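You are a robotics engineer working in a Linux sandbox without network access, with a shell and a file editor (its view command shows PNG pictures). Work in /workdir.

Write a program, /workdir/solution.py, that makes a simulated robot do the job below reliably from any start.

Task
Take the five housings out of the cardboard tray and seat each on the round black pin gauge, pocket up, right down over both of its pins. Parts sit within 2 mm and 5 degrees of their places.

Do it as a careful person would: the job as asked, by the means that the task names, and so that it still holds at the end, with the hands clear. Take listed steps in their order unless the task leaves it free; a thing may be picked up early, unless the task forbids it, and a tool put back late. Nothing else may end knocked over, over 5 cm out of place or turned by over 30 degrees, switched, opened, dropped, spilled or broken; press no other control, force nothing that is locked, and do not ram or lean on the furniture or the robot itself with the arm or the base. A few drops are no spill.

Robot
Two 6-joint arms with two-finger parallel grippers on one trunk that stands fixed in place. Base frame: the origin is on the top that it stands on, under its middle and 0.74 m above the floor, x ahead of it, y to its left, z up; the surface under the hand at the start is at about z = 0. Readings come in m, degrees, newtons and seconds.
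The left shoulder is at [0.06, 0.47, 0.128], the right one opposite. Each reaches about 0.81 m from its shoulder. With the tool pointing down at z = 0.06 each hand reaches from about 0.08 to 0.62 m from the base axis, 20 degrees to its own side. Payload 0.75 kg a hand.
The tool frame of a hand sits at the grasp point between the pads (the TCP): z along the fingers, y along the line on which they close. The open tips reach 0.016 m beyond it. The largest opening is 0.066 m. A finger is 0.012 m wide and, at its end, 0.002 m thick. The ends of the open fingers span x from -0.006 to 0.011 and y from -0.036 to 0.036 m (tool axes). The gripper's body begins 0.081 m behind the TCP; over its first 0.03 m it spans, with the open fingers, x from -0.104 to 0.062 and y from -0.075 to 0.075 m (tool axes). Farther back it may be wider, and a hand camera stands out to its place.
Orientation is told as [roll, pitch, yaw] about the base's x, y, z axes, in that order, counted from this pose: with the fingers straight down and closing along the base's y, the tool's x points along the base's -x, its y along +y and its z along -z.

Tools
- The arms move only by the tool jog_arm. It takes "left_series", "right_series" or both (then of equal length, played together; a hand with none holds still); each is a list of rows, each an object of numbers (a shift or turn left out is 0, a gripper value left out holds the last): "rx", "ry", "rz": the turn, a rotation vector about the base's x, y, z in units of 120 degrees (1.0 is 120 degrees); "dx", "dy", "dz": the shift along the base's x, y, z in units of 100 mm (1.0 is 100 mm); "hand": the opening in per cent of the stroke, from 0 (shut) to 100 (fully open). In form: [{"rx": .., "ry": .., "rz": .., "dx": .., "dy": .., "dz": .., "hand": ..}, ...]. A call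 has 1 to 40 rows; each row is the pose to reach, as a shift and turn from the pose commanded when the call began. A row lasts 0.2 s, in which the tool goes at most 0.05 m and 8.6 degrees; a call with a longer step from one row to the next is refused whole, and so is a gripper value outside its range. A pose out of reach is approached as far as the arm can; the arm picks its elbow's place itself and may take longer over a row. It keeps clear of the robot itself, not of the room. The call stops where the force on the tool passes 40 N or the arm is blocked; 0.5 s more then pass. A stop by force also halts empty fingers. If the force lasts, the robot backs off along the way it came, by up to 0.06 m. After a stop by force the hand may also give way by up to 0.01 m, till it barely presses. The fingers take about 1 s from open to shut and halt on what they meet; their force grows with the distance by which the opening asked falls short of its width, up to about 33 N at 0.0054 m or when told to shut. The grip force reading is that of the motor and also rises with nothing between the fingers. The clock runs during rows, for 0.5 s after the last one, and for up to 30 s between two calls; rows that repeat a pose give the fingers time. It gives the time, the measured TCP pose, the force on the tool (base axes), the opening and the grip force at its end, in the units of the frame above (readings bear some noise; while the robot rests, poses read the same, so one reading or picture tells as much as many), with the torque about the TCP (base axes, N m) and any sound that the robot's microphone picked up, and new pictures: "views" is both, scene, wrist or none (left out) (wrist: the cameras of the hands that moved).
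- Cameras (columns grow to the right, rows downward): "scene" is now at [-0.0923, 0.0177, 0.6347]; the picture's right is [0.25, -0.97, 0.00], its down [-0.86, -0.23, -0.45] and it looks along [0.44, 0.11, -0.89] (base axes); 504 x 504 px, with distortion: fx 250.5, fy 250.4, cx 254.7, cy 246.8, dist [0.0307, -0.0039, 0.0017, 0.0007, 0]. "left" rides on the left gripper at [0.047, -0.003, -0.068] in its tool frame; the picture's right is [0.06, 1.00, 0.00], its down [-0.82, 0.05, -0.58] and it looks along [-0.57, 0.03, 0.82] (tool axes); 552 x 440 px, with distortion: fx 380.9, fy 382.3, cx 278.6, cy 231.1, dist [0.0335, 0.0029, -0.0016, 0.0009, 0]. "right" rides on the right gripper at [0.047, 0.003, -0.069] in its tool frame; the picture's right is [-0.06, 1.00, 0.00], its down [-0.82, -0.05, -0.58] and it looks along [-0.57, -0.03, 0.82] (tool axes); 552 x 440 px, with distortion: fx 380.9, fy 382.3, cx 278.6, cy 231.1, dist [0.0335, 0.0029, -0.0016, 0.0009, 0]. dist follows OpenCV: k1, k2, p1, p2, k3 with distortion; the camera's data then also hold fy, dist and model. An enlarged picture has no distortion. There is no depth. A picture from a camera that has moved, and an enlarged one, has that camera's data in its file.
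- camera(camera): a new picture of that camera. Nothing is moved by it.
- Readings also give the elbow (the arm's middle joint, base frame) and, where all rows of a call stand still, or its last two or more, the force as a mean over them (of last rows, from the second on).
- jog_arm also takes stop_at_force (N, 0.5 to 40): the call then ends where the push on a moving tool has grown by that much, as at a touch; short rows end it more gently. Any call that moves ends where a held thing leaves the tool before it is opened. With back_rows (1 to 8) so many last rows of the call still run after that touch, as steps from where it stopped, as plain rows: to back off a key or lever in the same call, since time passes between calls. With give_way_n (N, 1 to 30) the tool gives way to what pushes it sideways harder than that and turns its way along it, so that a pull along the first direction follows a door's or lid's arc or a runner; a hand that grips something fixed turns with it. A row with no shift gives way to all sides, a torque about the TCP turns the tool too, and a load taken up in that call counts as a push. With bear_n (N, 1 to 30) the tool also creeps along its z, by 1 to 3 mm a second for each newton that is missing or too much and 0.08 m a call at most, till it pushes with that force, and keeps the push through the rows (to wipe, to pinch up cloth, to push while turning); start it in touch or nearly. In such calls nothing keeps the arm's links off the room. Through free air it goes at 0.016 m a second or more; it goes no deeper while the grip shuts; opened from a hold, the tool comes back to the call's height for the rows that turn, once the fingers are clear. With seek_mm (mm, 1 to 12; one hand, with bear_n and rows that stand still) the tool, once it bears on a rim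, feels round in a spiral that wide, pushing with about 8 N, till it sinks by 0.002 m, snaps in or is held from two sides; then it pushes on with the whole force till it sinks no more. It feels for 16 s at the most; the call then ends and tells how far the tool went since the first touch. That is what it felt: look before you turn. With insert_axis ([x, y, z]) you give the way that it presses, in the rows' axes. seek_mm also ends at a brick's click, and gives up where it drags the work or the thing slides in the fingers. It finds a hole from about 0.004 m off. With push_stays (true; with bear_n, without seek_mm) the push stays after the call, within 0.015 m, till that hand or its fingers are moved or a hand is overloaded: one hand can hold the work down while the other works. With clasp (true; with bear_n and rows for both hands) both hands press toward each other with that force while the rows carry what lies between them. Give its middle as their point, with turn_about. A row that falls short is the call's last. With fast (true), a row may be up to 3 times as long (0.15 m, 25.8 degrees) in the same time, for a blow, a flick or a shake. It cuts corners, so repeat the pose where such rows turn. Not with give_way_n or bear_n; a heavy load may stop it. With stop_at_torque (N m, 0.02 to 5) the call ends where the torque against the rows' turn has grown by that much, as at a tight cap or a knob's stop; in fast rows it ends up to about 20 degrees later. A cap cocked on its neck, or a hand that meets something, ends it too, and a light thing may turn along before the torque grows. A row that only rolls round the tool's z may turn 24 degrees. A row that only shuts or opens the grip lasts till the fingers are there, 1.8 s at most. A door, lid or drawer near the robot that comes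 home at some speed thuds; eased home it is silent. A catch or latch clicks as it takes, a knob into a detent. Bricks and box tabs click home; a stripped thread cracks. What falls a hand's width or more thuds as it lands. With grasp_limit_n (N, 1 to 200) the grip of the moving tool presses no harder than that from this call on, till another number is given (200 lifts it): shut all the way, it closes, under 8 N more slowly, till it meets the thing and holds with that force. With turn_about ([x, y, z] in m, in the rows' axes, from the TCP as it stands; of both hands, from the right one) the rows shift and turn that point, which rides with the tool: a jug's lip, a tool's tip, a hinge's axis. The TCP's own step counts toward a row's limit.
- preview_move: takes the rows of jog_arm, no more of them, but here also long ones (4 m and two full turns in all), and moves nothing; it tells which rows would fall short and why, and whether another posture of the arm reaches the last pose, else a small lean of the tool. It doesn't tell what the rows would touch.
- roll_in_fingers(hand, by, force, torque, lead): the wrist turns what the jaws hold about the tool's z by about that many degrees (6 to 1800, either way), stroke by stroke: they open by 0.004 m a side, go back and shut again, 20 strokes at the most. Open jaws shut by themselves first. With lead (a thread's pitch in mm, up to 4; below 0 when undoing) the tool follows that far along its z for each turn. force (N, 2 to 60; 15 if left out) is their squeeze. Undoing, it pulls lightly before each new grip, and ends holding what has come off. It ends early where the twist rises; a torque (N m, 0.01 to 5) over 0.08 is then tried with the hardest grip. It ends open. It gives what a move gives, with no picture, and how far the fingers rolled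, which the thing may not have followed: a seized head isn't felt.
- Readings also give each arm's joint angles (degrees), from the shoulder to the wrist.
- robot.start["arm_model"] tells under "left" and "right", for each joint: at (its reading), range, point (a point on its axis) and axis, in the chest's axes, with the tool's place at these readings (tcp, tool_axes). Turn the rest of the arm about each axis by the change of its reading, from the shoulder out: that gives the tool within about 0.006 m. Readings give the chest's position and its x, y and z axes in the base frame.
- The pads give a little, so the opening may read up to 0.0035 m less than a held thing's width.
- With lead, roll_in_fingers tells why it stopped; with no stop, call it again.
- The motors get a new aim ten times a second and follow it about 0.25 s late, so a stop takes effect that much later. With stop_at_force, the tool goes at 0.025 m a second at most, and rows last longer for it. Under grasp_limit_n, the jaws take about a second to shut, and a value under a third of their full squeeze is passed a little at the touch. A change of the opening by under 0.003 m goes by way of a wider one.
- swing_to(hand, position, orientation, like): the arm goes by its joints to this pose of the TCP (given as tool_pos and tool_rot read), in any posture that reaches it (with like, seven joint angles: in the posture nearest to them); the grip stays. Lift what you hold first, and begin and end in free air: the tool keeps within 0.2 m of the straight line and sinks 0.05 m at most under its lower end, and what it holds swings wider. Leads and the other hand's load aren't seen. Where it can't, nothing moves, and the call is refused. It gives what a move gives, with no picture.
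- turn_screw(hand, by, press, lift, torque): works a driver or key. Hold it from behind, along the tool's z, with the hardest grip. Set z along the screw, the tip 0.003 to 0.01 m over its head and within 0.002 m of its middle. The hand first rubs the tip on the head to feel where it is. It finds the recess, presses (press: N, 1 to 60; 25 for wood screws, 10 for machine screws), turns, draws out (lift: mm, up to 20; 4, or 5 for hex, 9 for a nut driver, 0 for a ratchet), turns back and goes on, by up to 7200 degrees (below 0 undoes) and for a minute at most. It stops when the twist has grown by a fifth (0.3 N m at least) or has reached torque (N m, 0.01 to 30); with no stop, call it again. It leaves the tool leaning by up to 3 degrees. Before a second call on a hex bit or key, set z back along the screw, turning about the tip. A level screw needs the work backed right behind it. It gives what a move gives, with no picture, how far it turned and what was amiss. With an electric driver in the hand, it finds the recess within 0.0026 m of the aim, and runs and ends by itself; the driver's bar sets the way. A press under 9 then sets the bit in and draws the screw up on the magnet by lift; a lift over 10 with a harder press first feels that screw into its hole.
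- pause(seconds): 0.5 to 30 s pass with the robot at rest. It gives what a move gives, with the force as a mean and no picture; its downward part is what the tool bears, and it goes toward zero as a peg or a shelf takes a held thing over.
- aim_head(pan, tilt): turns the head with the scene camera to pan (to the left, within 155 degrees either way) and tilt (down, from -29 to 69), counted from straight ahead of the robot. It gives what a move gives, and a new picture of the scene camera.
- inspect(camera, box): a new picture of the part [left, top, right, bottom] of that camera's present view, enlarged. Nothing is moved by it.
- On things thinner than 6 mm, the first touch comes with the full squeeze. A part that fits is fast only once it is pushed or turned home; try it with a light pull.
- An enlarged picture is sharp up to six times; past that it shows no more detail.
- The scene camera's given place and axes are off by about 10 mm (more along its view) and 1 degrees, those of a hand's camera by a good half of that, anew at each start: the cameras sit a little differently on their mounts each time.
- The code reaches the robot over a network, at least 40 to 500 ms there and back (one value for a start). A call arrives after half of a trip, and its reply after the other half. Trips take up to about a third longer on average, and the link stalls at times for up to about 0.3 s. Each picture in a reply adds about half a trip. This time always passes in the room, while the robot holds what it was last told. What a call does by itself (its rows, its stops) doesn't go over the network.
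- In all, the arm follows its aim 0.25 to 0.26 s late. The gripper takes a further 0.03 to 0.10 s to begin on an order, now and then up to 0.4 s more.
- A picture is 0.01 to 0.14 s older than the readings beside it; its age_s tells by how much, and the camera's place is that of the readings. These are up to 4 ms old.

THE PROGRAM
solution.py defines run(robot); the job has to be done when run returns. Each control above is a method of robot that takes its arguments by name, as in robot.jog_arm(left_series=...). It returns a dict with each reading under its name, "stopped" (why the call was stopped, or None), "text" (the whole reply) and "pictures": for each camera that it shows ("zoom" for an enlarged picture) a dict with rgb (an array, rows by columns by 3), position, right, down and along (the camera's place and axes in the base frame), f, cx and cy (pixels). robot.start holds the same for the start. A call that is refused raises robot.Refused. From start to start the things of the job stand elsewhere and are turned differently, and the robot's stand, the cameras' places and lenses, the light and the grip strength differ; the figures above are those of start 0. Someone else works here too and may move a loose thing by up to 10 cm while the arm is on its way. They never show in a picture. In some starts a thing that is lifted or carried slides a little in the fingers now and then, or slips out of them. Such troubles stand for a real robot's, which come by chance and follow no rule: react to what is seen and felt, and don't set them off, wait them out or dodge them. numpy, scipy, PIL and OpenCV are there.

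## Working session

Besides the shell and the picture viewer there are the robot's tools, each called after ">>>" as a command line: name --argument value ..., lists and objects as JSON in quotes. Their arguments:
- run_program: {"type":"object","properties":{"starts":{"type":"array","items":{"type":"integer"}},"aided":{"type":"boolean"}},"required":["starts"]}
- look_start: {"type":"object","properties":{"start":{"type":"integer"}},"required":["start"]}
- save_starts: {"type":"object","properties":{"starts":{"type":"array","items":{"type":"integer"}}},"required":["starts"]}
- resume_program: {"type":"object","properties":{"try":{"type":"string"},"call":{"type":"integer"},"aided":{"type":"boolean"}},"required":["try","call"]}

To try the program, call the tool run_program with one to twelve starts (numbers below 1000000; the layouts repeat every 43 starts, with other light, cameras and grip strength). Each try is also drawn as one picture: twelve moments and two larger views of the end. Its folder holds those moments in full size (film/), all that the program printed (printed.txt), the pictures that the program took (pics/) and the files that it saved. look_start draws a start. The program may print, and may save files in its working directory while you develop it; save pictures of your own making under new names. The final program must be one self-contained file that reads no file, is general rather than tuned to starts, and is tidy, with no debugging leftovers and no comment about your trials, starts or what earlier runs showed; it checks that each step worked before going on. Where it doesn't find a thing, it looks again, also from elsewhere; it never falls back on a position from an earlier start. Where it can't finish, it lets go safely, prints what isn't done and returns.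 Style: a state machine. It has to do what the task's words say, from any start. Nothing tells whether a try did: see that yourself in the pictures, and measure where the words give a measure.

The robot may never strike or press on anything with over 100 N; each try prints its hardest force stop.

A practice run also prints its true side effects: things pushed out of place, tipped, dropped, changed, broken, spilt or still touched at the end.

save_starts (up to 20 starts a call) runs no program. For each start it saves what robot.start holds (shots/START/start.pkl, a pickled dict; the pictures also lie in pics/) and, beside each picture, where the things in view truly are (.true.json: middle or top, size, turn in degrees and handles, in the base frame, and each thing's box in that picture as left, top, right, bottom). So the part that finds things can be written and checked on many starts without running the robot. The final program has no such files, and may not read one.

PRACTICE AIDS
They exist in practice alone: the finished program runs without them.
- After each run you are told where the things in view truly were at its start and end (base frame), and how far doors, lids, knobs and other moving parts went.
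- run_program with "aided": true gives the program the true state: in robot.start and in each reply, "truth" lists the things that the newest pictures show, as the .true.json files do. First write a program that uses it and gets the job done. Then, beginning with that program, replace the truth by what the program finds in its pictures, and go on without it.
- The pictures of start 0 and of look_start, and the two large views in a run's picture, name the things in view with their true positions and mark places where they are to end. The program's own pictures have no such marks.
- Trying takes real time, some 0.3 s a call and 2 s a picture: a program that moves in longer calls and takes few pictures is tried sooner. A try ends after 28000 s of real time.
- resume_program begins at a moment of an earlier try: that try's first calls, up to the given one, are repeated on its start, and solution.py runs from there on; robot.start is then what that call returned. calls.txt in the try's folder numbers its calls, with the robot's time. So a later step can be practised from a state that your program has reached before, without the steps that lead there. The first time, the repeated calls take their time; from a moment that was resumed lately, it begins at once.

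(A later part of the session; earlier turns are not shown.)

View /workdir/runs/042_start357/film.png

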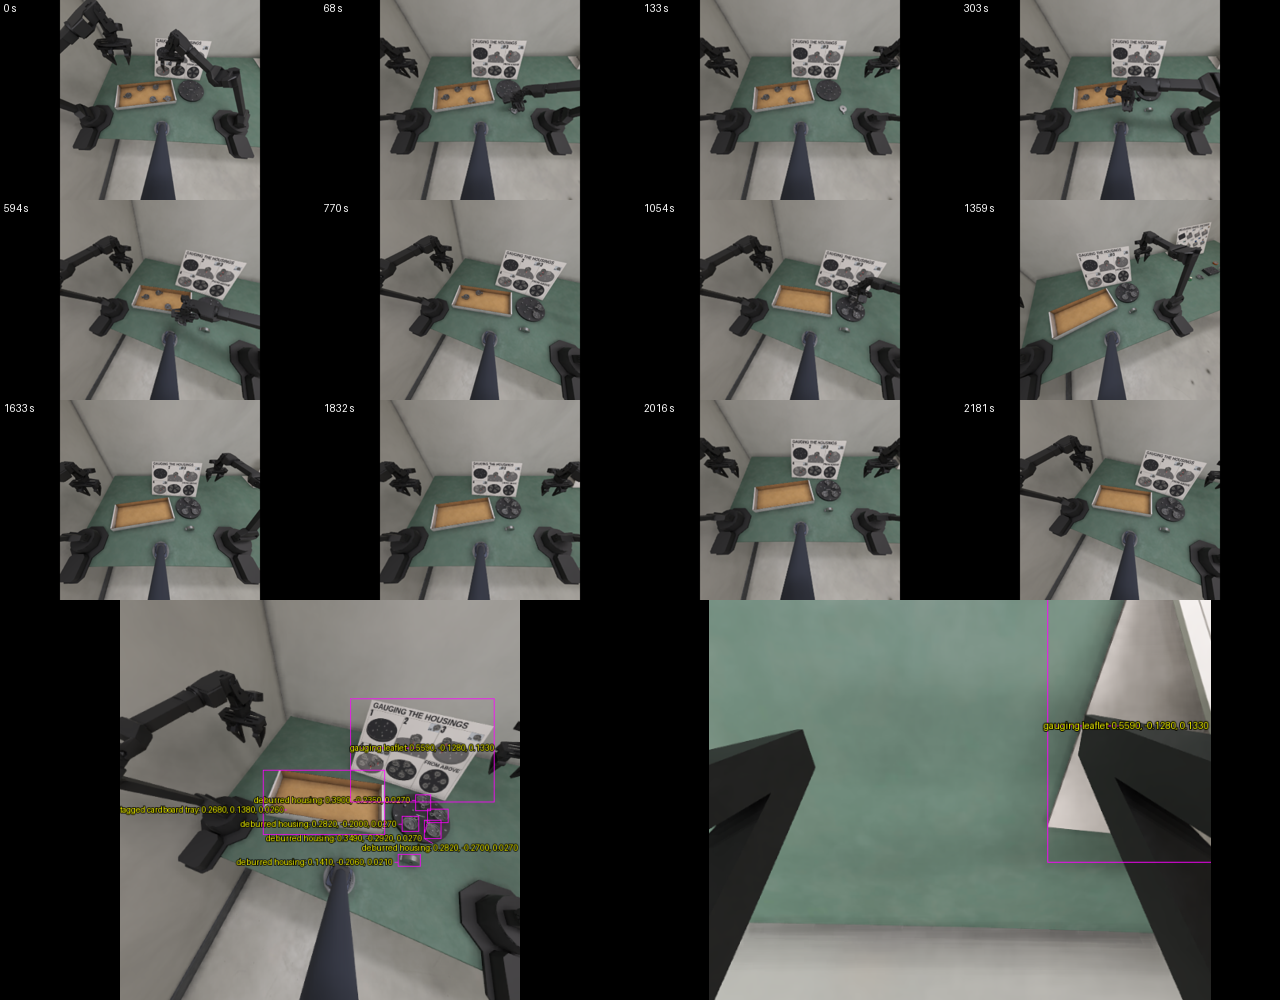

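```bash
cd /workdir && ls runs/042_start357 && ls runs/042_start357/pics | wc -l && sed -n 490,610p src/b_vision.py
```

```text
calls.txt
film
film.png
pics
printed.txt
solution.py
772


def find_housings(view, low, high, floor, scales, slack, tries=14):
    """The housings in a region of the picture, best first."""
    found = []
    for rim in find_rims(view, low, high, floor, scales, 0.001, 0.2)[:tries]:
        if not any(seen.quality > 0.7 and spacing(seen.pose, rim) < 0.035 for seen in found):
            found.append(measure_housing(view, rim, slack))
    return distinct(found)


def find_busy_places(view, low, high):
    """Places, best first, where edges of all directions crowd together as they do on a housing."""
    points, image, seen = view.plan(low, high, BODY_RADIUS, 0.001)
    field = direction_field(image, 0.8, 0.03) * ndimage.binary_erosion(seen, iterations=2)[..., None]
    layers = np.dstack([field, np.linalg.norm(field, axis=2)])
    means = cv2.GaussianBlur(layers, (0, 0), 15, borderType=cv2.BORDER_CONSTANT)
    crowding = means[..., 2] - np.linalg.norm(means[..., :2], axis=2)
    return [points[row, column] for row, column in peaks(crowding, 31, 0.06)]


def find_toppled(view, spot, floor):
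    """The housing, lying any way on a floor, that best explains the picture about a place."""
    def slid(pose, reach):
        body = housing_shown(view, pose).only("body")
        shifted = body.slide(view, pose, reach, 22)
        shifted = moved(shifted, turn=np.cross(unit(pose[:3, 3] - view.eye), unit(shifted[:3, 3] - view.eye)))
        return Sighting(shifted, body.support(view, shifted))

    poses, sight = [], spot - view.eye
    for k in np.arange(0.5, 400):
        pose = level_frame((0, 0, 0), 2.4 * k) @ frame(turn=(0, np.arccos(1 - k / 200), 0)) @ frame(-MIDDLE)
        poses.append(moved(pose, spot + sight * (floor - place(pose, BODY_HULL)[:, 2].min() - spot[2]) / sight[2]))
    for reach, count in ((0.033, 80), (0.008, 8)):
        poses = [seen.pose for seen in best_first(slid(pose, reach) for pose in poses)[:count]]
    slack = leeway(0.003, 0.003, 5, 180)
    best = best_of(*(measure_housing(view, pose, slack) for pose in poses))
    return best_of(best, measure_housing(view, best.pose @ frame(2 * MIDDLE, (np.pi, 0, 0)), slack))


def distinct(sightings):
    """The good sightings, best first, one for each place."""
    kept = []
    for seen in best_first(sightings):
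        if seen.quality > GOOD_FIT and all(spacing(seen.pose, other.pose) > 0.035 for other in kept):
            kept.append(seen)
    return kept


def find_discs(view, low, high):
    """Places, best first, of dark discs of the gauge's size."""
    step = 0.003
    points, image, seen = view.plan(low, high, PLATE_HEIGHT, step)
    field = direction_field(image, 1.0, 0.04) * seen[..., None]
    rings = np.max([ring_scores(field, [PLATE_RADIUS * scale / step]) for scale in (0.95, 0.975, 1, 1.025, 1.05)], 0)
    brightness = np.log(image.mean(2) + 10)
    dark = cv2.blur(brightness, (45, 45)) < np.median(brightness[seen])
    return [points[row, column] for row, column in peaks(rings * dark, 31, 0.3)]


def spot_image(view, point):
    """Small spots that are brighter than their surroundings, as the pin tops and screws are."""
    size = int(0.012 * view.pixels_per_metre(point)) | 1
    brightness = np.log(view.smooth.min(2) + 15)
    kernel = cv2.getStructuringElement(cv2.MORPH_ELLIPSE, (size, size))
    return np.clip(cv2.morphologyEx(brightness, cv2.MORPH_TOPHAT, kernel) - 0.15, 0, 0.4) * view.clear


def find_gauge(view, pose, shift, turn):
    """The gauge, searched by its pins and screws within this shift and turn of a pose."""
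    marks = GAUGE_MARKS.reshape(-1, 3)
    spots = spot_image(view, pose[:3, 3])
    scale = view.pixels_per_metre(pose[:3, 3])
    sight = unit(pose[:3, 3] - view.eye)
    step = 0.003
    blurred = np.sqrt(cv2.GaussianBlur(spots, (0, 0), 0.8 * step * scale))
    shifts = grid(span(shift, step), span(shift, step), [0])
    depth = np.linalg.norm(pose[:3, 3] - view.eye)
    options = []
    for yaw, stretch in grid(span(turn, 2 * DEG), span(0.12, 0.03)):
        turned = moved(pose, sight * depth * stretch, (0, 0, yaw))
        scores = sample(blurred, view.project(place(turned, marks) + shifts[:, None])).sum(1)
        options.append((scores.max(), moved(turned, shifts[scores.argmax()])))
    options.sort(key=lambda option: -option[0])
    reaches = np.geomspace(max(2.0, 0.004 * scale), 1.5, 7)
    fits = [GAUGE.fit(view, option, reaches, leeway(0.02, 0.02, 6, 6)) for _, option in options[:4]]
    return best_of(*(Sighting(fit, PINS.quality(view, fit, 0.17)) for fit in fits))


def measure_gauge(view, pose, stations, slack):
    """Fit the gauge, within this leeway of a pose, together with the housings on these stations."""
    clear, pieces = view.clear.copy(), []
    for seat in sorted(map(station, stations), key=lambda seat: spacing(pose @ seat, view.pose)):
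        pieces.append(HOUSING.piece("mark", HOUSING.project(view, pose @ seat)[2], seat))
        hide_housing(view, pose @ seat)
    shown, marks = GAUGE.project(view, pose)[2], GAUGE.on("pin", "screw")
    whole = Outline(pieces + [GAUGE.piece("mark", shown & marks), GAUGE.piece("plate", shown & ~marks)])
    view.clear = clear
    pose = whole.fit(view, whole.explore(view, whole.slide(view, pose, slack[0]), slack), (2.5, 2, 1.5, 1.5), slack)
    values = whole.only("mark").agreement(view, pose)
    return Sighting(pose, values.sum() / max(len(values), 100))


def find_tray(view, low, high):
    """The tray, found by its brown inside."""
    points, image, seen = view.plan(low, high, TRAY_HEIGHT, 0.003)
    warmth = np.log(image[..., 0] + 10) - np.log(image[..., 2] + 10)
    warmth = cv2.GaussianBlur(warmth, (0, 0), 1.0) * seen
    usual, warmest = np.percentile(warmth[seen], [60, 98.5])
    labels, count = ndimage.label(ndimage.binary_opening(warmth > usual + 0.6 * (warmest - usual)))
    if not count:
        return None
    inside = points[labels == np.bincount(labels[labels > 0]).argmax()][:, :2]
    centre, sides, degrees = cv2.minAreaRect(inside.astype(np.float32))
    rough = level_frame((*centre, 0), (degrees + 90 * (sides[0] > sides[1])) * DEG)
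    options = [rough @ frame((x, y, 0)) for x, y in grid(span(0.012, 0.004), span(0.036, 0.004))]
    options.sort(key=lambda option: -TRAY.quality(view, option))
    fits = [TRAY.fit(view, option, (3, 2, 2, 1.5), leeway(0.02, 0.0005, 0.17, 6)) for option in options[:3]]
    return best_of(*(Sighting(pose, TRAY.quality(view, pose)) for pose in fits))
```

```bash
cd /workdir && cat src/d_bench.py; cut -c1-110 runs/042_start357/calls.txt | sed -n 36,60p
```

```text
# ---------------------------------------------------------------- the bench

TABLE_LOW, TABLE_HIGH = np.array([-0.05, -0.7]), np.array([0.75, 0.7])


class Head:
    """The head camera. Its mounting is corrected so that the gauge lies level, and where the arm finds it."""

    def __init__(self, robot):
        self.robot = robot
        self.aims = itertools.cycle([(0, 62), (20, 58), (-20, 58), (0, 52)])
        self.mounting = IDENTITY
        self.told = self.wide = None

    def turn(self):
        """Face the bench, each time from another direction."""
        pan, tilt = next(self.aims)
        self.robot.aim_head(pan=pan, tilt=tilt)

    def overview(self):
        picture = self.robot.camera(camera="scene")["pictures"]["scene"]
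        self.told = camera_pose(picture)
        self.wide = View(picture, self.told @ self.mounting)
        return self.wide

    def enlarge(self, centre, half):
        """An enlarged picture of the square about a place on the bench."""
        pixels = self.wide.project(grid([-half, half], [-half, half], [0, 0.03]) + (centre[0], centre[1], 0))
        low = np.clip(pixels.min(0), 0, self.wide.size - 30)
        high = np.clip(pixels.max(0), low + 30, self.wide.size)
        picture = self.robot.inspect(camera="scene", box=[int(value) for value in (*low, *high)])["pictures"]["zoom"]
        return View(picture, self.wide.pose @ inverse(self.told) @ camera_pose(picture))

    def correct(self, change):
        self.wide.pose = change @ self.wide.pose
        self.mounting = inverse(self.told) @ self.wide.pose


def levelling(pose, pivot, height):
    """The turn about a pivot, and the lift, that make a pose level at this height."""
    axis = np.cross(pose[:3, 2], (0, 0, 1))
    turn = axis * tilt_of(pose) / max(np.linalg.norm(axis), 1e-9)
    change = frame(pivot, turn) @ frame(-pivot)
    return raised(change, height - (change @ pose)[2, 3])


def box_distance(points, half):
    """Signed level distance of points from a box about the origin."""
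    beyond = np.abs(points[..., :2]) - half
    return np.linalg.norm(np.maximum(beyond, 0), axis=-1) + np.minimum(beyond.max(-1), 0)


class Bench:
    """What is known of the things on the bench."""

    MAP_STEP = 0.005

    def __init__(self, shoulders):
        self.gauge = self.tray = self.clutter = None
        self.loose = []         # housings that the head camera shows flat on the bench or in the tray
        self.strays = []        # housings that are toppled, on the gauge or hidden from it
        self.placed = {}        # seated housings, by station
        self.failed_grasps = []
        # The head's pole and the arms' feet, as upright cylinders: middle, radius and top.
        self.posts = [((0, 0), 0.046, 0.03)] + [((-0.2 * z, 0), 0.033, z + 0.04) for z in (0.03, 0.1, 0.18, 0.3)]
        for shoulder in shoulders:
            self.posts += [(shoulder[:2], 0.08, 0.2), (shoulder[:2], 0.115, 0.04)]

    def station(self, number):
        return self.gauge @ station(number)

    def free_stations(self):
        return [number for number in range(COUNT) if number not in self.placed]

    def housings(self):
        return self.strays + self.loose + list(self.placed.values())

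    def is_stray(self, housing):
        return any(pose is housing for pose in self.strays)

    def forget(self, housing):
        self.loose = [pose for pose in self.loose if pose is not housing]
        self.strays = [pose for pose in self.strays if pose is not housing]

    def add_stray(self, pose, eye):
        """Enter a sighting. Off the gauge, it is moved along the line of sight to its floor, and out of the walls."""
        def overlap(option):
            hull = place(option, HULL)
            distances, tops = self.obstacles(hull, middle, None)
            return max(0.0005, np.minimum(-distances, tops[:, None] - hull[:, 2]).max())

        middle = place(pose, MIDDLE)
        drop = lowest(pose) - self.floor_at(middle)
        if not self.on_gauge(middle) and drop < 0.025:
            pose = moved(pose, (middle - eye) * drop / (eye - middle)[2])
            shifts = sorted(grid(span(0.012, 0.002), span(0.012, 0.002), [0]), key=np.linalg.norm)
            pose = min((moved(pose, shift) for shift in shifts), key=overlap)
        self.strays.append(pose)

    def unknown(self, view, sightings):
        """The sightings that are not in line with a known housing."""
        return [seen for seen in sightings if all(view.gap(seen.pose, pose) > 0.03 for pose in self.housings())]

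    def given_up(self, pose):
        """Whether taking a housing at this place has failed so often that there may be none."""
        return sum(spacing(pose, tried) < 0.02 for _, tried in self.failed_grasps) > 5

    def on_gauge(self, point):
        return np.linalg.norm(point[:2] - self.gauge[:2, 3]) < PLATE_RADIUS

    def in_tray(self, point):
        return box_distance(place(inverse(self.tray), point), TRAY_OUTER) < 0

    def floor_at(self, point):
        return TRAY_FLOOR * self.in_tray(point) + PLATE_HEIGHT * self.on_gauge(point)

    def hide_walls(self, view):
        """Leave out what the tray's walls may cover of a housing."""
        for axis, sign in grid([0, 1], [-1, 1]):
            spans = [(-half, half) for half in TRAY_OUTER]
            spans[axis] = (sign * TRAY_INNER[axis], sign * TRAY_OUTER[axis])
            view.hide(place(self.tray, grid(*spans, [TRAY_FLOOR + HOUSING_HEIGHT, TRAY_HEIGHT])), 2)

    def sort_by_colour(self, view):
        """The places of a plan of the bench, those that have its colour, and those that have another."""
        points, image, seen = view.plan(TABLE_LOW, TABLE_HIGH, 0, self.MAP_STEP)
        tint = np.diff(np.log(image + 5), axis=2)
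        beyond = np.linalg.norm(points[..., :2] - self.gauge[:2, 3], axis=2) - PLATE_RADIUS
        usual = np.median(tint[seen & (beyond > 0.005) & (beyond < 0.06)], 0)
        alike = np.linalg.norm(tint - usual, axis=2) < 0.55 * np.linalg.norm(usual)
        seen &= points[..., 0] > 0.06
        bare, foreign = (ndimage.binary_opening(seen & kind, iterations=2) for kind in (alike, ~alike))
        return points, bare, foreign

    def edge(self, view, side):
        """How far the bench shows to the left (side 1) or to the right (side -1); a wall may stand beyond."""
        points, bare, _ = self.sort_by_colour(view)
        return np.max(points[bare][:, 1] * side, initial=0.52)

    def map_clutter(self, view):
        """Map the distance to whatever differs from the bench's colour and is not a known thing."""
        view.hide(place(self.tray, grid(*np.outer(TRAY_OUTER + 0.006, (-1, 1)), [0, TRAY_HEIGHT])), 2)
        view.hide(place(self.gauge, cylinder(0, PLATE_RADIUS + 0.005, -PLATE_HEIGHT, 0.005, 24)), 2)
        for pose in self.housings():
            hide_housing(view, pose)
        foreign = self.sort_by_colour(view)[2]
        outside, inside = (ndimage.distance_transform_edt(area) for area in (~foreign, foreign))
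        self.clutter = (outside - inside) * self.MAP_STEP

    def obstacles(self, points, centre, ignore):
        """Level distances of points from each thing, with its top, on centre's side of the tray's walls."""
        in_tray = place(inverse(self.tray), points)
        walls = -box_distance(in_tray, TRAY_INNER) if self.in_tray(centre) else box_distance(in_tray, TRAY_OUTER)
        if self.on_gauge(centre):
            posts = self.posts + [(pin[:2], 0.005, pin[2]) for pin in place(self.gauge, np.vstack(GAUGE_MARKS[:2]))]
        else:
            posts = self.posts + [(self.gauge[:2, 3], PLATE_RADIUS, PLATE_HEIGHT)]
        for pose in self.housings():
            if pose is not ignore:
                posts += [(place(pose, MIDDLE + (offset, 0, 0))[:2], radius, place(pose, hull)[:, 2].max())
                          for offset, radius, hull in ((0, BODY_RADIUS, BODY_HULL), (EAR_OFFSET, EAR_RADIUS, EAR_HULL))]
        distances = [np.linalg.norm(points[:, :2] - middle, axis=1) - radius for middle, radius, _ in posts]
        return np.array([walls] + distances), np.array([TRAY_HEIGHT] + [top for _, _, top in posts])

    def clearance(self, points, centre, ignore=None):
        """How far each point stays from all things as it comes down from above."""
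        distances, tops = self.obstacles(points, centre, ignore)
        above = points[:, 2] - tops[:, None]
        gaps = np.where(above > 0, np.hypot(np.maximum(distances, 0), above), distances)
        cells = ((points[:, :2] - TABLE_LOW) / self.MAP_STEP).T
        clutter = ndimage.map_coordinates(self.clutter, cells, order=1, mode="nearest")
        return np.minimum(gaps.min(0), clutter + 0.2 * points[:, 2])

    def highest_between(self, start, end):
        """The top of what a carried housing passes on its way."""
        way = np.linspace(start[:3, 3], end[:3, 3], 60)
        in_tray = place(inverse(self.tray), way)
        over_wall = (box_distance(in_tray, TRAY_OUTER) < 0.07) & (box_distance(in_tray, TRAY_INNER) > -0.07)
        return TRAY_HEIGHT if over_wall.any() else PLATE_HEIGHT + HOUSING_HEIGHT


36 63.3 s jog_arm
37 65.2 s jog_arm
38 66.2 s jog_arm
39 67.7 s jog_arm
40 71.2 s jog_arm
41 75.5 s jog_arm
42 75.7 s camera
43 76.0 s inspect
44 76.5 s inspect
45 77.0 s inspect
46 79.6 s jog_arm
47 84.1 s jog_arm
48 84.2 s camera
49 89.0 s jog_arm
50 89.1 s inspect
51 94.1 s jog_arm
52 94.3 s camera
53 95.8 s jog_arm
54 99.2 s jog_arm
55 99.4 s camera
56 103.0 s jog_arm
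57 103.1 s camera
58 105.9 s jog_arm
59 106.1 s camera
60 107.7 s jog_arm
```

```bash
cd /workdir && awk '{printf "%s %s %s | ", $1,$2,substr($4,1,3)} NR>215{exit}' runs/042_start357/calls.txt | cut -c500-; echo; ls runs/042_start357/pics | grep png | sed -n 10,110p | tr '\n' ' ' | sed 's/.png//g'; cat dev/grid.py
```

```text
 | 38 66.2 jog | 39 67.7 jog | 40 71.2 jog | 41 75.5 jog | 42 75.7 cam | 43 76.0 ins | 44 76.5 ins | 45 77.0 ins | 46 79.6 jog | 47 84.1 jog | 48 84.2 cam | 49 89.0 jog | 50 89.1 ins | 51 94.1 jog | 52 94.3 cam | 53 95.8 jog | 54 99.2 jog | 55 99.4 cam | 56 103.0 jog | 57 103.1 cam | 58 105.9 jog | 59 106.1 cam | 60 107.7 jog | 61 107.8 cam | 62 111.4 jog | 63 111.6 cam | 64 114.7 jog | 65 116.8 jog | 66 118.6 jog | 67 119.5 swi | 68 121.8 jog | 69 125.6 jog | 70 125.7 cam | 71 126.1 ins | 72 126.5 ins | 73 127.0 ins | 74 127.5 ins | 75 128.0 ins | 76 128.6 ins | 77 129.0 ins | 78 129.6 ins | 79 129.9 ins | 80 130.2 ins | 81 130.8 ins | 82 131.3 ins | 83 131.8 ins | 84 132.3 ins | 85 132.6 ins | 86 133.4 ins | 87 133.7 ins | 88 134.2 ins | 89 134.5 ins | 90 142.7 jog | 91 146.6 jog | 92 146.8 cam | 93 154.5 jog | 94 159.0 jog | 95 159.1 cam | 96 162.5 jog | 97 164.4 jog | 98 166.3 jog | 99 166.4 cam | 100 169.2 jog | 101 171.1 jog | 102 171.3 cam | 103 172.9 jog | 104 173.1 cam | 105 176.5 jog | 106 176.7 cam | 107 183.7 jog | 108 183.9 cam | 109 187.2 jog | 110 189.1 jog | 111 191.0 jog | 112 192.8 jog | 113 194.7 jog | 114 195.8 jog | 115 197.3 jog | 116 200.7 jog | 117 207.3 jog | 118 207.5 cam | 119 207.8 ins | 120 208.2 ins | 121 208.7 ins | 122 209.2 ins | 123 209.6 ins | 124 210.1 ins | 125 210.4 ins | 126 210.9 ins | 127 211.2 ins | 128 211.4 ins | 129 211.9 ins | 130 212.4 ins | 131 212.9 ins | 132 213.3 ins | 133 213.6 ins | 134 214.3 ins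 | 135 214.6 ins | 136 215.0 ins | 137 215.4 ins | 138 230.8 jog | 139 235.3 jog | 140 235.4 cam | 141 243.0 jog | 142 243.2 cam | 143 256.7 jog | 144 256.8 cam | 145 265.6 jog | 146 265.8 cam | 147 284.8 jog | 148 285.0 cam | 149 303.3 jog | 150 303.5 cam | 151 316.9 jog | 152 317.1 cam | 153 337.4 jog | 154 337.6 cam | 155 342.8 jog | 156 342.9 cam | 157 361.0 jog | 158 361.1 cam | 159 378.5 jog | 160 378.6 cam | 161 386.1 jog | 162 387.6 jog | 163 392.7 jog | 164 392.9 cam | 165 411.8 jog | 166 411.9 cam | 167 420.6 jog | 168 420.8 cam | 169 431.1 jog | 170 435.0 jog | 171 435.2 cam | 172 439.3 jog | 173 442.8 jog | 174 443.0 cam | 175 451.9 jog | 176 452.0 cam | 177 457.2 jog | 178 457.4 cam | 179 471.7 jog | 180 471.9 cam | 181 481.6 jog | 182 481.7 cam | 183 483.3 aim | 184 487.3 jog | 185 487.4 cam | 186 487.8 ins | 187 488.2 ins | 188 488.7 ins | 189 496.5 jog | 190 496.6 cam | 191 504.1 jog | 192 504.2 ins | 193 512.1 jog | 194 512.2 cam | 195 513.8 jog | 196 517.2 jog | 197 517.4 cam | 198 520.8 jog | 199 522.7 jog | 200 522.9 cam | 201 525.7 jog | 202 527.6 jog | 203 527.7 cam | 204 529.8 jog | 205 531.4 jog | 206 531.6 cam | 207 535.5 jog | 208 535.7 cam | 209 541.1 jog | 210 541.3 cam | 211 544.9 jog | 212 547.0 jog | 213 549.1 jog | 214 551.1 jog | 215 552.2 jog | 216 553.7 jog | 

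016_scene 017_zoom 018_zoom 021_right 025_right 027_right 031_right 035_right 037_right 040_right 052_scene 053_zoom 054_zoom 055_zoom 059_right 061_zoom 065_right 069_right 071_right 074_right 076_right 078_right 088_scene 089_zoom 090_zoom 091_zoom 092_zoom 093_zoom 094_zoom 095_zoom 096_zoom 097_zoom 098_zoom 099_zoom 100_zoom 101_zoom 102_zoom 103_zoom 105_zoom 106_zoom 107_zoom 108_zoom 112_right 116_right 121_right 124_right 126_right 129_right 131_right 143_scene 144_zoom 145_zoom 146_zoom 147_zoom 148_zoom 149_zoom 150_zoom 151_zoom 152_zoom 153_zoom 154_zoom 155_zoom 156_zoom 157_zoom 158_zoom 159_zoom 160_zoom 161_zoom 162_zoom 166_right 169_right 172_right 174_right 177_right 180_right 182_right 185_right 187_right 190_right 192_right 197_left 200_left 202_left 206_right 209_left 211_left 213_left 216_left 218_left 219_scene 221_scene 222_zoom 223_zoom 224_zoom 226_left 228_zoom 230_left 234_left 237_left 240_left 243_left import sys,cv2,numpy as np
def grid(ims,cols,h=None,out='view/a.png'):
    h=h or ims[0].shape[0]
    ims=[cv2.resize(x,(int(round(x.shape[1]*h/x.shape[0])),h),interpolation=cv2.INTER_AREA) for x in ims]
    ims=[x if x.ndim==3 else cv2.cvtColor(x,cv2.COLOR_GRAY2BGR) for x in ims]
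    w=max(x.shape[1] for x in ims)
    ims=[np.pad(x,((0,0),(0,w-x.shape[1]),(0,0))) for x in ims]
    while len(ims)%cols: ims.append(np.zeros_like(ims[0]))
    cv2.imwrite(out,np.vstack([np.hstack(ims[i:i+cols]) for i in range(0,len(ims),cols)]))
if __name__=='__main__':
    grid([cv2.imread(f) for f in sys.argv[3:]],int(sys.argv[1]),int(sys.argv[2]))
```

```bash
cd /workdir && P=runs/042_start357/pics; python dev/grid.py 4 330 $P/{108_zoom,112_right,116_right,126_right,129_right,131_right,162_zoom,166_right,169_right,172_right,174_right,177_right}.png
```

```text
(no output)
```

View /workdir/view/a.png

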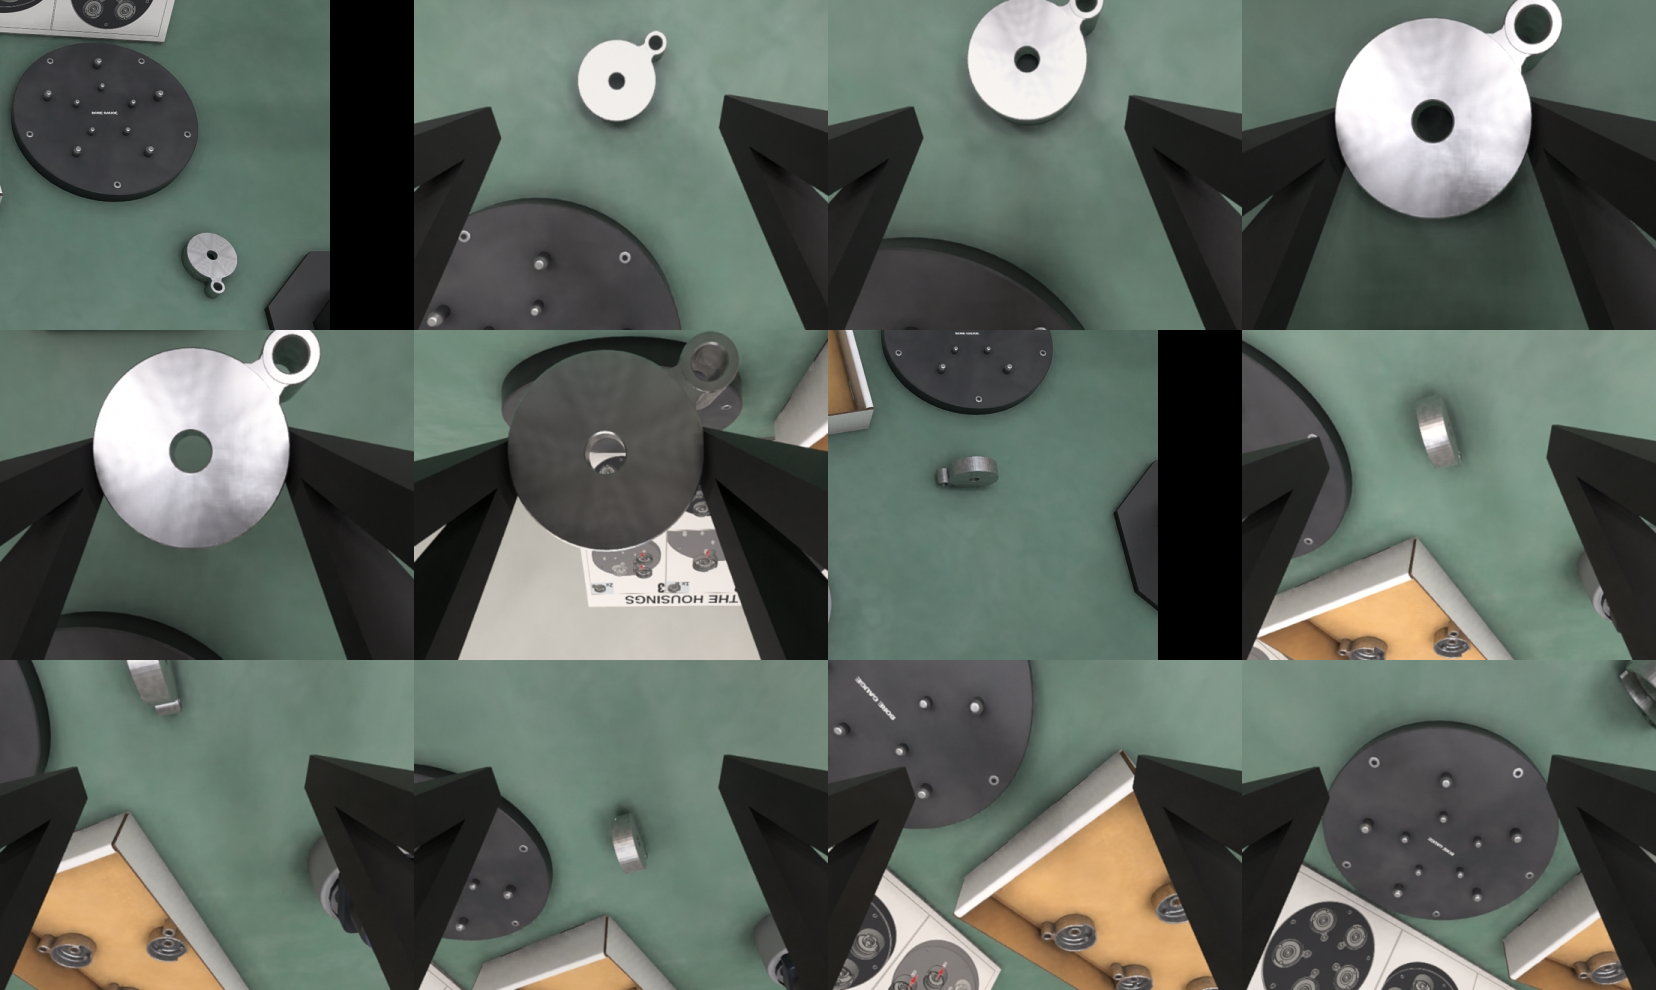

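```bash
cd /workdir && sed -n 1,425p src/b_vision.py
```

```text
# ---------------------------------------------------------------- pictures

def sample(image, pixels):
    """Bilinear samples of an image; zero outside it."""
    flat = np.clip(np.asarray(pixels, np.float32).reshape(-1, 2), -1e4, 1e4)
    count = len(flat)
    padded = np.pad(flat, ((0, -count % 1024), (0, 0))).reshape(-1, 1024, 2)
    values = cv2.remap(image, padded, None, cv2.INTER_LINEAR, borderMode=cv2.BORDER_CONSTANT)
    return values.reshape(-1, *image.shape[2:])[:count].reshape(np.shape(pixels)[:-1] + image.shape[2:])


def direction_field(image, blur, faint=0.02):
    """Edge directions as doubled-angle vectors, near unit length on any distinct edge."""
    smooth = np.log(cv2.GaussianBlur(image.astype(np.float32), (0, 0), blur) + 15)
    slope = cv2.Sobel(smooth, cv2.CV_32F, 1, 0) / 8 + 1j * cv2.Sobel(smooth, cv2.CV_32F, 0, 1) / 8
    doubled = (slope ** 2).sum(2)
    doubled /= np.abs(doubled) + faint ** 2
    return np.dstack([doubled.real, doubled.imag]).astype(np.float32)


def doubled_angles(normals):
    return np.c_[normals[:, 0] ** 2 - normals[:, 1] ** 2, 2 * normals[:, 0] * normals[:, 1]]


def distinctness(strength):
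    return np.clip((strength - 0.02) / 0.06, 0, 1)


def camera_pose(picture):
    return frame_from_axes([picture["right"], picture["down"], picture["along"]], picture["position"])


def peaks(score, reach, least):
    """Indices of the local maxima of an array, best first."""
    found = np.argwhere((score == ndimage.maximum_filter(score, reach)) & (score > least))
    return found[np.argsort(-score[tuple(found.T)])]


class View:
    """A picture together with the believed pose of its camera."""

    def __init__(self, picture, pose):
        self.rgb = picture["rgb"]
        self.pose = pose
        self.focal = np.array([picture["f"], picture.get("fy", picture["f"])], float)
        self.centre = np.array([picture["cx"], picture["cy"]], float)
        self.distortion = np.array(picture.get("dist", np.zeros(5)), float)
        self.size = np.array(self.rgb.shape[1::-1])
        self.smooth = cv2.GaussianBlur(self.rgb.astype(np.float32), (0, 0), 0.7)
        self.clear = np.zeros(self.rgb.shape[:2], np.float32)
        self.clear[3:-3, 3:-3] = 1
        self.field = direction_field(self.rgb, 1.0, min(0.03, 0.01 + 0.0002 * np.median(self.rgb)))

    @property
    def eye(self):
        return self.pose[:3, 3]

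    def project(self, points):
        local = (np.asarray(points, float) - self.eye) @ self.pose[:3, :3]
        x, y = np.moveaxis(np.clip(local[..., :2] / np.maximum(local[..., 2:], 1e-3), -2, 2), -1, 0)
        k1, k2, p1, p2, k3 = self.distortion
        r = x * x + y * y
        gain = 1 + r * (k1 + r * (k2 + r * k3))
        bent = [x * gain + 2 * p1 * x * y + p2 * (r + 2 * x * x), y * gain + p1 * (r + 2 * y * y) + 2 * p2 * x * y]
        return np.stack(bent, -1) * self.focal + self.centre

    def pixels_per_metre(self, point):
        return self.focal[0] / max((point - self.eye) @ self.pose[:3, 2], 0.02)

    def gap(self, first, second):
        """How far apart the middles of two housings are across the line of sight."""
        return np.linalg.norm(np.cross(unit(place(first, MIDDLE) - self.eye), place(second, MIDDLE) - self.eye))

    def shows(self, pixels):
        return sample(self.clear, pixels) > 0.99

    def hide(self, points, margin=3):
        """Leave out the part of the picture that the hull of these points covers."""
        points = np.linspace(points[:, None], points[None], 40).reshape(-1, 3)
        local = place(inverse(self.pose), points)
        ahead = np.abs(local[:, :2]).max(1) < 1.5 * local[:, 2]
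        if ahead.any():
            hull = cv2.convexHull(np.round(self.project(points[ahead])).astype(np.int32))
            cv2.fillConvexPoly(self.clear, hull, 0)
            cv2.polylines(self.clear, [hull], True, 0, 2 * margin)

    def plan(self, low, high, height, step):
        """The level plane at this height seen from above: places, colours and what is in view."""
        xs, ys = (np.arange(a, b, step) for a, b in zip(low, high))
        points = grid(xs, ys, [height]).reshape(len(xs), len(ys), 3)
        shrink = self.pixels_per_metre(points[len(xs) // 2, len(ys) // 2]) * step
        image = cv2.GaussianBlur(self.rgb.astype(np.float32), (0, 0), max(0.3, 0.4 * shrink))
        pixels = self.project(points)
        return points, sample(image, pixels), self.shows(pixels)


# ---------------------------------------------------------------- edge models

def leeway(shift, height, tilt, turn):
    """How far a thing may be from an expected pose, in its own axes; the angles are in degrees."""
    return np.array([shift, shift, height, tilt * DEG, tilt * DEG, turn * DEG])


class Outline:
    """Points on a thing's edges, with tangents, and the names of the parts they lie on.

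    sense is +1 where the picture is darker to the tangent's right, -1 where it is brighter,
    and 0 where it may be either.
    """

    def __init__(self, pieces, facing=None):
        self.pieces, self.facing = pieces, facing
        self.points = np.vstack([piece[1] for piece in pieces])
        self.tangents = np.vstack([piece[2] for piece in pieces])
        self.parts = np.concatenate([[piece[0]] * len(piece[1]) for piece in pieces])
        self.sense = np.concatenate([np.broadcast_to(piece[3], len(piece[1])) for piece in pieces])

    def only(self, *parts):
        return Outline([piece for piece in self.pieces if piece[0] in parts], self.facing)

    def on(self, *parts):
        return np.isin(self.parts, parts)

    def piece(self, part, chosen, pose=IDENTITY):
        """The chosen points, moved by a pose, as a piece of another outline."""
        return part, place(pose, self.points[chosen]), self.tangents[chosen] @ pose[:3, :3].T, self.sense[chosen]

    def faces(self, view, pose):
        """Which points the thing itself does not hide."""
        return self.facing(self, place(inverse(pose), view.eye)) if self.facing else np.ones(len(self.points), bool)

    def project(self, view, pose):
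        """Pixels, unit normals and visibility of the points."""
        pixels = view.project(place(pose, self.points))
        along = view.project(place(pose, self.points + 1e-4 * self.tangents)) - pixels
        along /= np.linalg.norm(along, axis=1, keepdims=True) + 1e-12
        return pixels, np.c_[-along[:, 1], along[:, 0]], view.shows(pixels) & self.faces(view, pose)

    def agreement(self, view, pose):
        """How well the picture's edges run along each point that shows, from -1 to 1."""
        pixels, normals, shown = self.project(view, pose)
        return (sample(view.field, pixels) * doubled_angles(normals)).sum(1)[shown]

    def quality(self, view, pose, least_share=0.3):
        """Mean agreement, lessened where less than this share of the points shows."""
        values = self.agreement(view, pose)
        return values.sum() / max(len(values), least_share * len(self.points))

    def support(self, view, pose):
        """Mean agreement, lessened where few points show or the edges all run one way, as on a wall."""
        pixels, normals, shown = self.project(view, pose)
        directions = doubled_angles(normals[shown])
        values = (sample(view.field, pixels)[shown] * directions).sum(1)
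        weights = np.maximum(values, 0)
        straightness = np.linalg.norm(weights @ directions) / (weights.sum() + 1e-9)
        return (values.sum() * (1 - straightness ** 4) + 9) / (len(values) + 30)

    def slopes(self, view, pose, pixels, normals):
        """How the points move along their normals as the thing shifts and turns."""
        nudged = np.array([place(pose @ frame(nudge[:3], nudge[3:]), self.points) for nudge in np.eye(6) * 1e-5])
        return ((view.project(nudged) - pixels) * normals).sum(2).T * 1e5

    def edges_across(self, view, pixels, normals, reach):
        """The edges on each point's normal, in half pixels: their offsets and their strengths."""
        steps = np.arange(-reach - 1, reach + 1.1, 0.5)
        profile = sample(view.smooth, pixels[:, None] + normals[:, None] * steps[:, None])
        slope = (profile[:, :-2] - profile[:, 2:]) / (profile.mean((1, 2), keepdims=True) + 20)
        strength = np.linalg.norm(slope, axis=2)
        before, top, after = strength[:, :-2], strength[:, 1:-1], strength[:, 2:]
        peak = (top > before) & (top >= after) & (slope[:, 1:-1].sum(2) * self.sense[:, None] >= 0)
        between = np.clip((before - after) / np.minimum(before - 2 * top + after, -1e-9), -1, 1)
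        return steps[2:-2] + 0.25 * between, top * peak

    def slide(self, view, pose, reach, count=20):
        """The pose, shifted level by up to reach in so many steps, at which the edges agree best."""
        pixels, normals, _ = self.project(view, pose)
        chosen = self.faces(view, pose)
        steps = span(reach, max(reach / count, 1.2 / view.pixels_per_metre(pose[:3, 3])))
        shifts = grid(steps, steps, [0])
        moves = view.project(pose[:3, 3] + shifts) - view.project(pose[:3, 3])
        field = sample(cv2.copyTo(view.field, np.uint8(view.clear)), pixels[chosen] + moves[:, None])
        return moved(pose, shifts[(field.reshape(len(shifts), -1) @ doubled_angles(normals[chosen]).ravel()).argmax()])

    def explore(self, view, pose, slack):
        """The best of many fits begun around a pose, as a single one may catch on a parallel edge."""
        pixels, normals, shown = self.project(view, pose)
        if not shown.any():
            return pose
        spread = 0.001 * view.pixels_per_metre(pose[:3, 3])
        reach = int(5 * spread) + 4
        offsets, strength = self.edges_across(view, pixels, normals, reach)
        places = pixels[:, None] + normals[:, None] * offsets[..., None]
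        along = (sample(view.field, places) * doubled_angles(normals)[:, None]).sum(2)
        edges = (distinctness(strength) * np.maximum(along, 0) * view.shows(places))[shown]
        slopes = self.slopes(view, pose, pixels, normals)[shown]
        normal, stiffness = slopes.T @ slopes, np.diag(slack ** -2.0)
        scatter = np.linalg.cholesky(np.linalg.inv(stiffness + normal / (len(edges) * spread ** 2)))
        changes = np.vstack([np.zeros(6), np.random.default_rng(0).standard_normal((200, 6)) @ scatter.T])
        solver = np.linalg.inv(normal + 10 * stiffness)

        def read(table):
            columns = np.round(2 * (changes @ slopes.T + reach)).astype(int)
            return table[np.arange(len(table)), np.clip(columns, 0, 4 * reach)]

        for width in (0.35 * spread + 0.8, 0.9):
            hills = ndimage.gaussian_filter1d(edges, 2 * width, axis=1) * 5 * width
            pull = np.gradient(hills, 0.5, axis=1) * width ** 2
            for _ in range(10):
                changes += (2 * read(pull) @ slopes - 10 * changes @ stiffness) @ solver
        best = changes[(read(hills).mean(1) - 0.01 * ((changes / slack) ** 2).sum(1)).argmax()]
        return pose @ frame(best[:3], best[3:])

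    def fit(self, view, pose, reaches, slack):
        """Refine a pose by the edges within each of these reaches, in pixels, in turn."""
        start, change, stiffness = pose, np.zeros(6), slack ** -2.0
        for reach in reaches:
            pixels, normals, shown = self.project(view, pose)
            offsets, strength = self.edges_across(view, pixels, normals, np.ceil(reach))
            best = np.arange(len(pixels)), (np.sqrt(strength) * np.exp(-(offsets / reach) ** 2)).argmax(1)
            gaps, weight = offsets[best], shown * distinctness(strength[best]) / max(1.0, reach / 2) ** 2
            slopes, step = self.slopes(view, pose, pixels, normals), np.zeros(6)
            for scale in reach * np.array([0.6, 0.4, 0.25, 0.2, 0.2]):
                trust = weight / (1 + ((gaps - slopes @ step) / scale) ** 2)
                normal = slopes.T @ (slopes * trust[:, None]) + np.diag(stiffness)
                step = np.linalg.solve(normal, slopes.T @ (gaps * trust) - stiffness * change)
            change = change + step
            pose = start @ frame(change[:3], change[3:])
        return pose


def arc(part, centre, radius, count, gaps=(), sense=0):
    degrees = (np.arange(count) + 0.5) * 360 / count
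    for low, high in gaps:
        degrees = degrees[(degrees - low) % 360 > high - low]
    cos, sin, zero = np.cos(degrees * DEG), np.sin(degrees * DEG), 0 * degrees
    return part, np.asarray(centre) + radius * np.c_[cos, sin, zero], np.c_[-sin, cos, zero], sense


def cylinder(x, radius, bottom, top, count):
    """Points on both rims of an upright cylinder that stands on the x axis."""
    return np.vstack([arc("", (x, 0, z), radius, count)[1] for z in (bottom, top)])


def line(part, start, end, count, sense=0):
    start, end = np.array(start), np.array(end)
    tangent = (end - start) / np.linalg.norm(end - start)
    return part, np.linspace(start, end, count), np.tile(tangent, (count, 1)), sense


def outward_facing(outline, eye):
    """Cosine between the line of sight and each point's level outward normal."""
    sight = eye - outline.points
    outward = np.cross(outline.tangents, (0, 0, 1))
    return (sight * outward).sum(1) / np.linalg.norm(sight, axis=1)


def housing_facing(outline, eye):
    points, sight = outline.points, eye - outline.points

    def radius_at(height):
        crossing = points + sight * ((height - points[:, 2]) / sight[:, 2])[:, None]
        return np.hypot(crossing[:, 0], crossing[:, 1])

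    shown = ~outline.on("step", "floor", "boss", "hole") | (radius_at(HOUSING_HEIGHT) < POCKET_RADIUS - 0.0008)
    shown &= ~outline.on("foot") | (outward_facing(outline, eye) > 0.12)
    return shown & ~(outline.on("floor") & (radius_at(BOSS_HEIGHT) < BOSS_RADIUS + 0.0007))


def gauge_facing(outline, eye):
    facing = outward_facing(outline, eye)
    return np.select([outline.on("foot"), outline.on("edge")], [facing > 0.1, facing < -0.05], True)


def tray_facing(outline, eye):
    return ~outline.on("foot") | (outward_facing(outline, eye) > 0.1)


def housing_outline():
    """The edges that show from above."""
    top, ear = (0, 0, HOUSING_HEIGHT), (EAR_OFFSET, 0, HOUSING_HEIGHT + 0.0001)
    gap = (NOTCH[0] - 12, NOTCH[1] + 3)
    return Outline([
        arc("rim", top, BODY_RADIUS, 110, [gap, (-16, 16)]),
        arc("pocket", top, POCKET_RADIUS, 100, [gap], sense=-1),
        arc("foot", (0, 0, 0.0003), BODY_RADIUS, 70, [(-35, 35)]),
        arc("step", (0, 0, STEP_HEIGHT), STEP_RADIUS, 50, [(139, 160), (240, 261)]),
        arc("floor", (0, 0, 0.00278), 0.01257, 40),
        arc("boss", (0, 0, BOSS_HEIGHT), BOSS_RADIUS, 36),
        arc("boss", (0, 0, BOSS_HEIGHT), BORE_RADIUS, 36),
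        arc("ear", ear, EAR_RADIUS, 40, [(130, 230)]),
        arc("ear", ear, EAR_HOLE_RADIUS, 30),
        *(arc("hole", hole, 0.00123, 12, sense=-1) for hole in SCREW_HOLES),
    ], housing_facing)


def side_pieces():
    """The housing's further edges, which show from the side or from behind."""
    ear = (EAR_OFFSET, 0, 0)
    corners = BODY_RADIUS * np.c_[np.cos(np.radians(NOTCH)), np.sin(np.radians(NOTCH))]
    return [
        arc("bore", (0, 0, 0), BORE_RADIUS, 24),
        arc("ear", ear, EAR_RADIUS, 30, [(130, 230)]),
        arc("ear", ear, EAR_HOLE_RADIUS, 18),
        arc("notch", (0, 0, NOTCH_HEIGHT), BODY_RADIUS, 110, [(NOTCH[1], NOTCH[0] + 360)]),
        *(line("notch", (*corner, 0.0135), (*corner, 0.0165), 3) for corner in corners),
    ]


def gauge_marks():
    """Middles of the bright spots: bore pin tops, ear pin tops and screw heads."""
    rings = [(STATION_RADIUS, BORE_PIN_HEIGHT, 0), (STATION_RADIUS - EAR_OFFSET, EAR_PIN_HEIGHT, 0),
             (SCREW_RADIUS, 0.001, 0.5)]
    return np.array([[place(level_frame((0, 0, 0), (k + phase) * 2 * np.pi / COUNT), (radius, 0, height))
                      for k in range(COUNT)] for radius, height, phase in rings])


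def gauge_outline():
    pieces = [arc("edge", (0, 0, -0.0006), PLATE_RADIUS, 120), arc("foot", (0, 0, -PLATE_HEIGHT), PLATE_RADIUS, 120)]
    for bore_pin, ear_pin, screw in zip(*GAUGE_MARKS):
        pieces += [arc("pin", bore_pin, 0.0029, 16, sense=1), arc("pin", ear_pin, 0.0023, 14, sense=1),
                   arc("screw", screw, 0.00405, 28, sense=1)]
    return Outline(pieces, gauge_facing)


def tray_outline():
    corners = TRAY_OUTER * [(1, -1), (1, 1), (-1, 1), (-1, -1)]
    pieces = []
    for start, end, top in zip(corners, np.roll(corners, -1, 0), (0.0495, 0.0455) * 2):
        start, end = start + 0.04 * (end - start), end + 0.04 * (start - end)
        count = int(np.linalg.norm(end - start) / 0.008)
        pieces += [line("rim", (*start, top), (*end, top), count), line("foot", (*start, 0), (*end, 0), count)]
    return Outline(pieces, tray_facing)


def finger_outline(opening):
    """The fingers' silhouette as the hand camera sees it, in the grip frame."""
    inner = opening / 2 - 0.00013
    top, top_way = np.array([0.005, inner + 0.00135, 0]), np.array([0.199, 0.434, -1])
    low, low_way = np.array([-0.00494, inner, 0]), np.array([-0.358, 0.097, -1])
    sides = [(top + 0.024 * top_way, top + 0.003 * top_way, 16), ((0.003, inner, 0), (-0.003, inner, 0), 10),
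             (low + 0.003 * low_way, low + 0.04 * low_way, 18)]
    return Outline([line("finger", np.multiply(start, (1, side, 1)), np.multiply(end, (1, side, 1)), count, -side)
                    for side in (-1, 1) for start, end, count in sides])


def finger_corners(opening, side, length=0.06):
    """Corners of one finger's wedge in the grip frame."""
    inner = opening / 2
    tip = grid([-0.005, 0.005], [inner, inner + 0.002], [0])
    root = grid([-0.005 - 0.36 * length, 0.005 + 0.22 * length],
                [inner + 0.09 * length, inner + 0.002 + 0.42 * length], [-length])
    return np.vstack([tip, root]) * (1, side, 1)


GAUGE_MARKS = gauge_marks()
HOUSING, GAUGE, TRAY = housing_outline(), gauge_outline(), tray_outline()
RINGS, HEADING_MARKS = HOUSING.only("rim", "pocket", "foot", "step", "floor", "boss"), HOUSING.only("ear", "hole")
SIDE_PIECES = side_pieces()
PINS = GAUGE.only("pin", "screw")
BODY_HULL = cylinder(0, BODY_RADIUS, 0, HOUSING_HEIGHT, 24)
EAR_HULL = np.vstack([cylinder(x, EAR_RADIUS, 0, HOUSING_HEIGHT, 12) for x in (0.024, EAR_OFFSET)])
HULL = np.vstack([BODY_HULL, EAR_HULL])


def hide_housing(view, pose):
    view.hide(place(pose, BODY_HULL))
    view.hide(place(pose, EAR_HULL))


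def lowest(pose):
    """The height of a housing's lowest point."""
    return place(pose, HULL)[:, 2].min()


def unrest(pose):
    """How far a housing's body and ear are from both touching a level floor."""
    return abs(place(pose, EAR_HULL)[:, 2].min() - place(pose, BODY_HULL)[:, 2].min())


def flanks(part, eye, middle, radius):
    """The two lines at which the housing's body or ear turns away from an eye."""
    x, y = eye[:2] - middle
    angles = np.arctan2(y, x) + np.arccos(min(radius / np.hypot(x, y), 1)) * np.array([-1, 1])
    feet = middle + radius * np.c_[np.cos(angles), np.sin(angles)]
    return [line(part, (*foot, 0.002), (*foot, 0.015), 9) for foot in feet]


def behind(points, eye, middle, radius):
    """Which points the housing's body or ear hides from an eye."""
    sight, offset = eye - points, points[:, :2] - middle
    first, last = np.sort(np.clip((np.array([0.0005, HOUSING_HEIGHT - 0.0005]) - points[:, 2:]) / sight[:, 2:], 0, 1)).T
    nearest = np.clip(-(offset * sight[:, :2]).sum(1) / (sight[:, :2] ** 2).sum(1), first, last)
    return (last > first) & (np.linalg.norm(offset + nearest[:, None] * sight[:, :2], axis=1) < radius - 0.00003)


def housing_shown(view, pose):
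    """The edges that a housing shows in a view from any side, evenly spread in the picture."""
    eye, body, ear = place(inverse(pose), view.eye), ((0, 0), BODY_RADIUS), ((EAR_OFFSET, 0), EAR_RADIUS)
    whole = Outline(HOUSING.pieces + SIDE_PIECES + flanks("flank", eye, *body) + flanks("ear", eye, *ear))
    shown = np.where(whole.on("step", "floor", "boss", "hole"), housing_facing(whole, eye) & (eye[2] > HOUSING_HEIGHT),
                     ~behind(whole.points, eye, *body) & ~behind(whole.points, eye, *ear))
    cells = np.round(view.project(place(pose, whole.points)) / (0.0015 * view.pixels_per_metre(pose[:3, 3]))) @ (1, 1e4)
    chosen = np.flatnonzero(shown)[np.unique(cells[shown], return_index=True)[1]]
    marks = whole.on("ear", "hole", "notch")[chosen]
    return Outline([whole.piece("body", chosen[~marks]), whole.piece("mark", chosen[marks])])


# ---------------------------------------------------------------- finding things

GOOD_FIT, CLEAR_FIT = 0.5, 0.57


@dataclass
class Sighting:
    pose: np.ndarray
    quality: float


def best_first(sightings):
    return sorted(sightings, key=lambda seen: -seen.quality)


def best_of(*sightings):
    return best_first(sightings)[0]
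```

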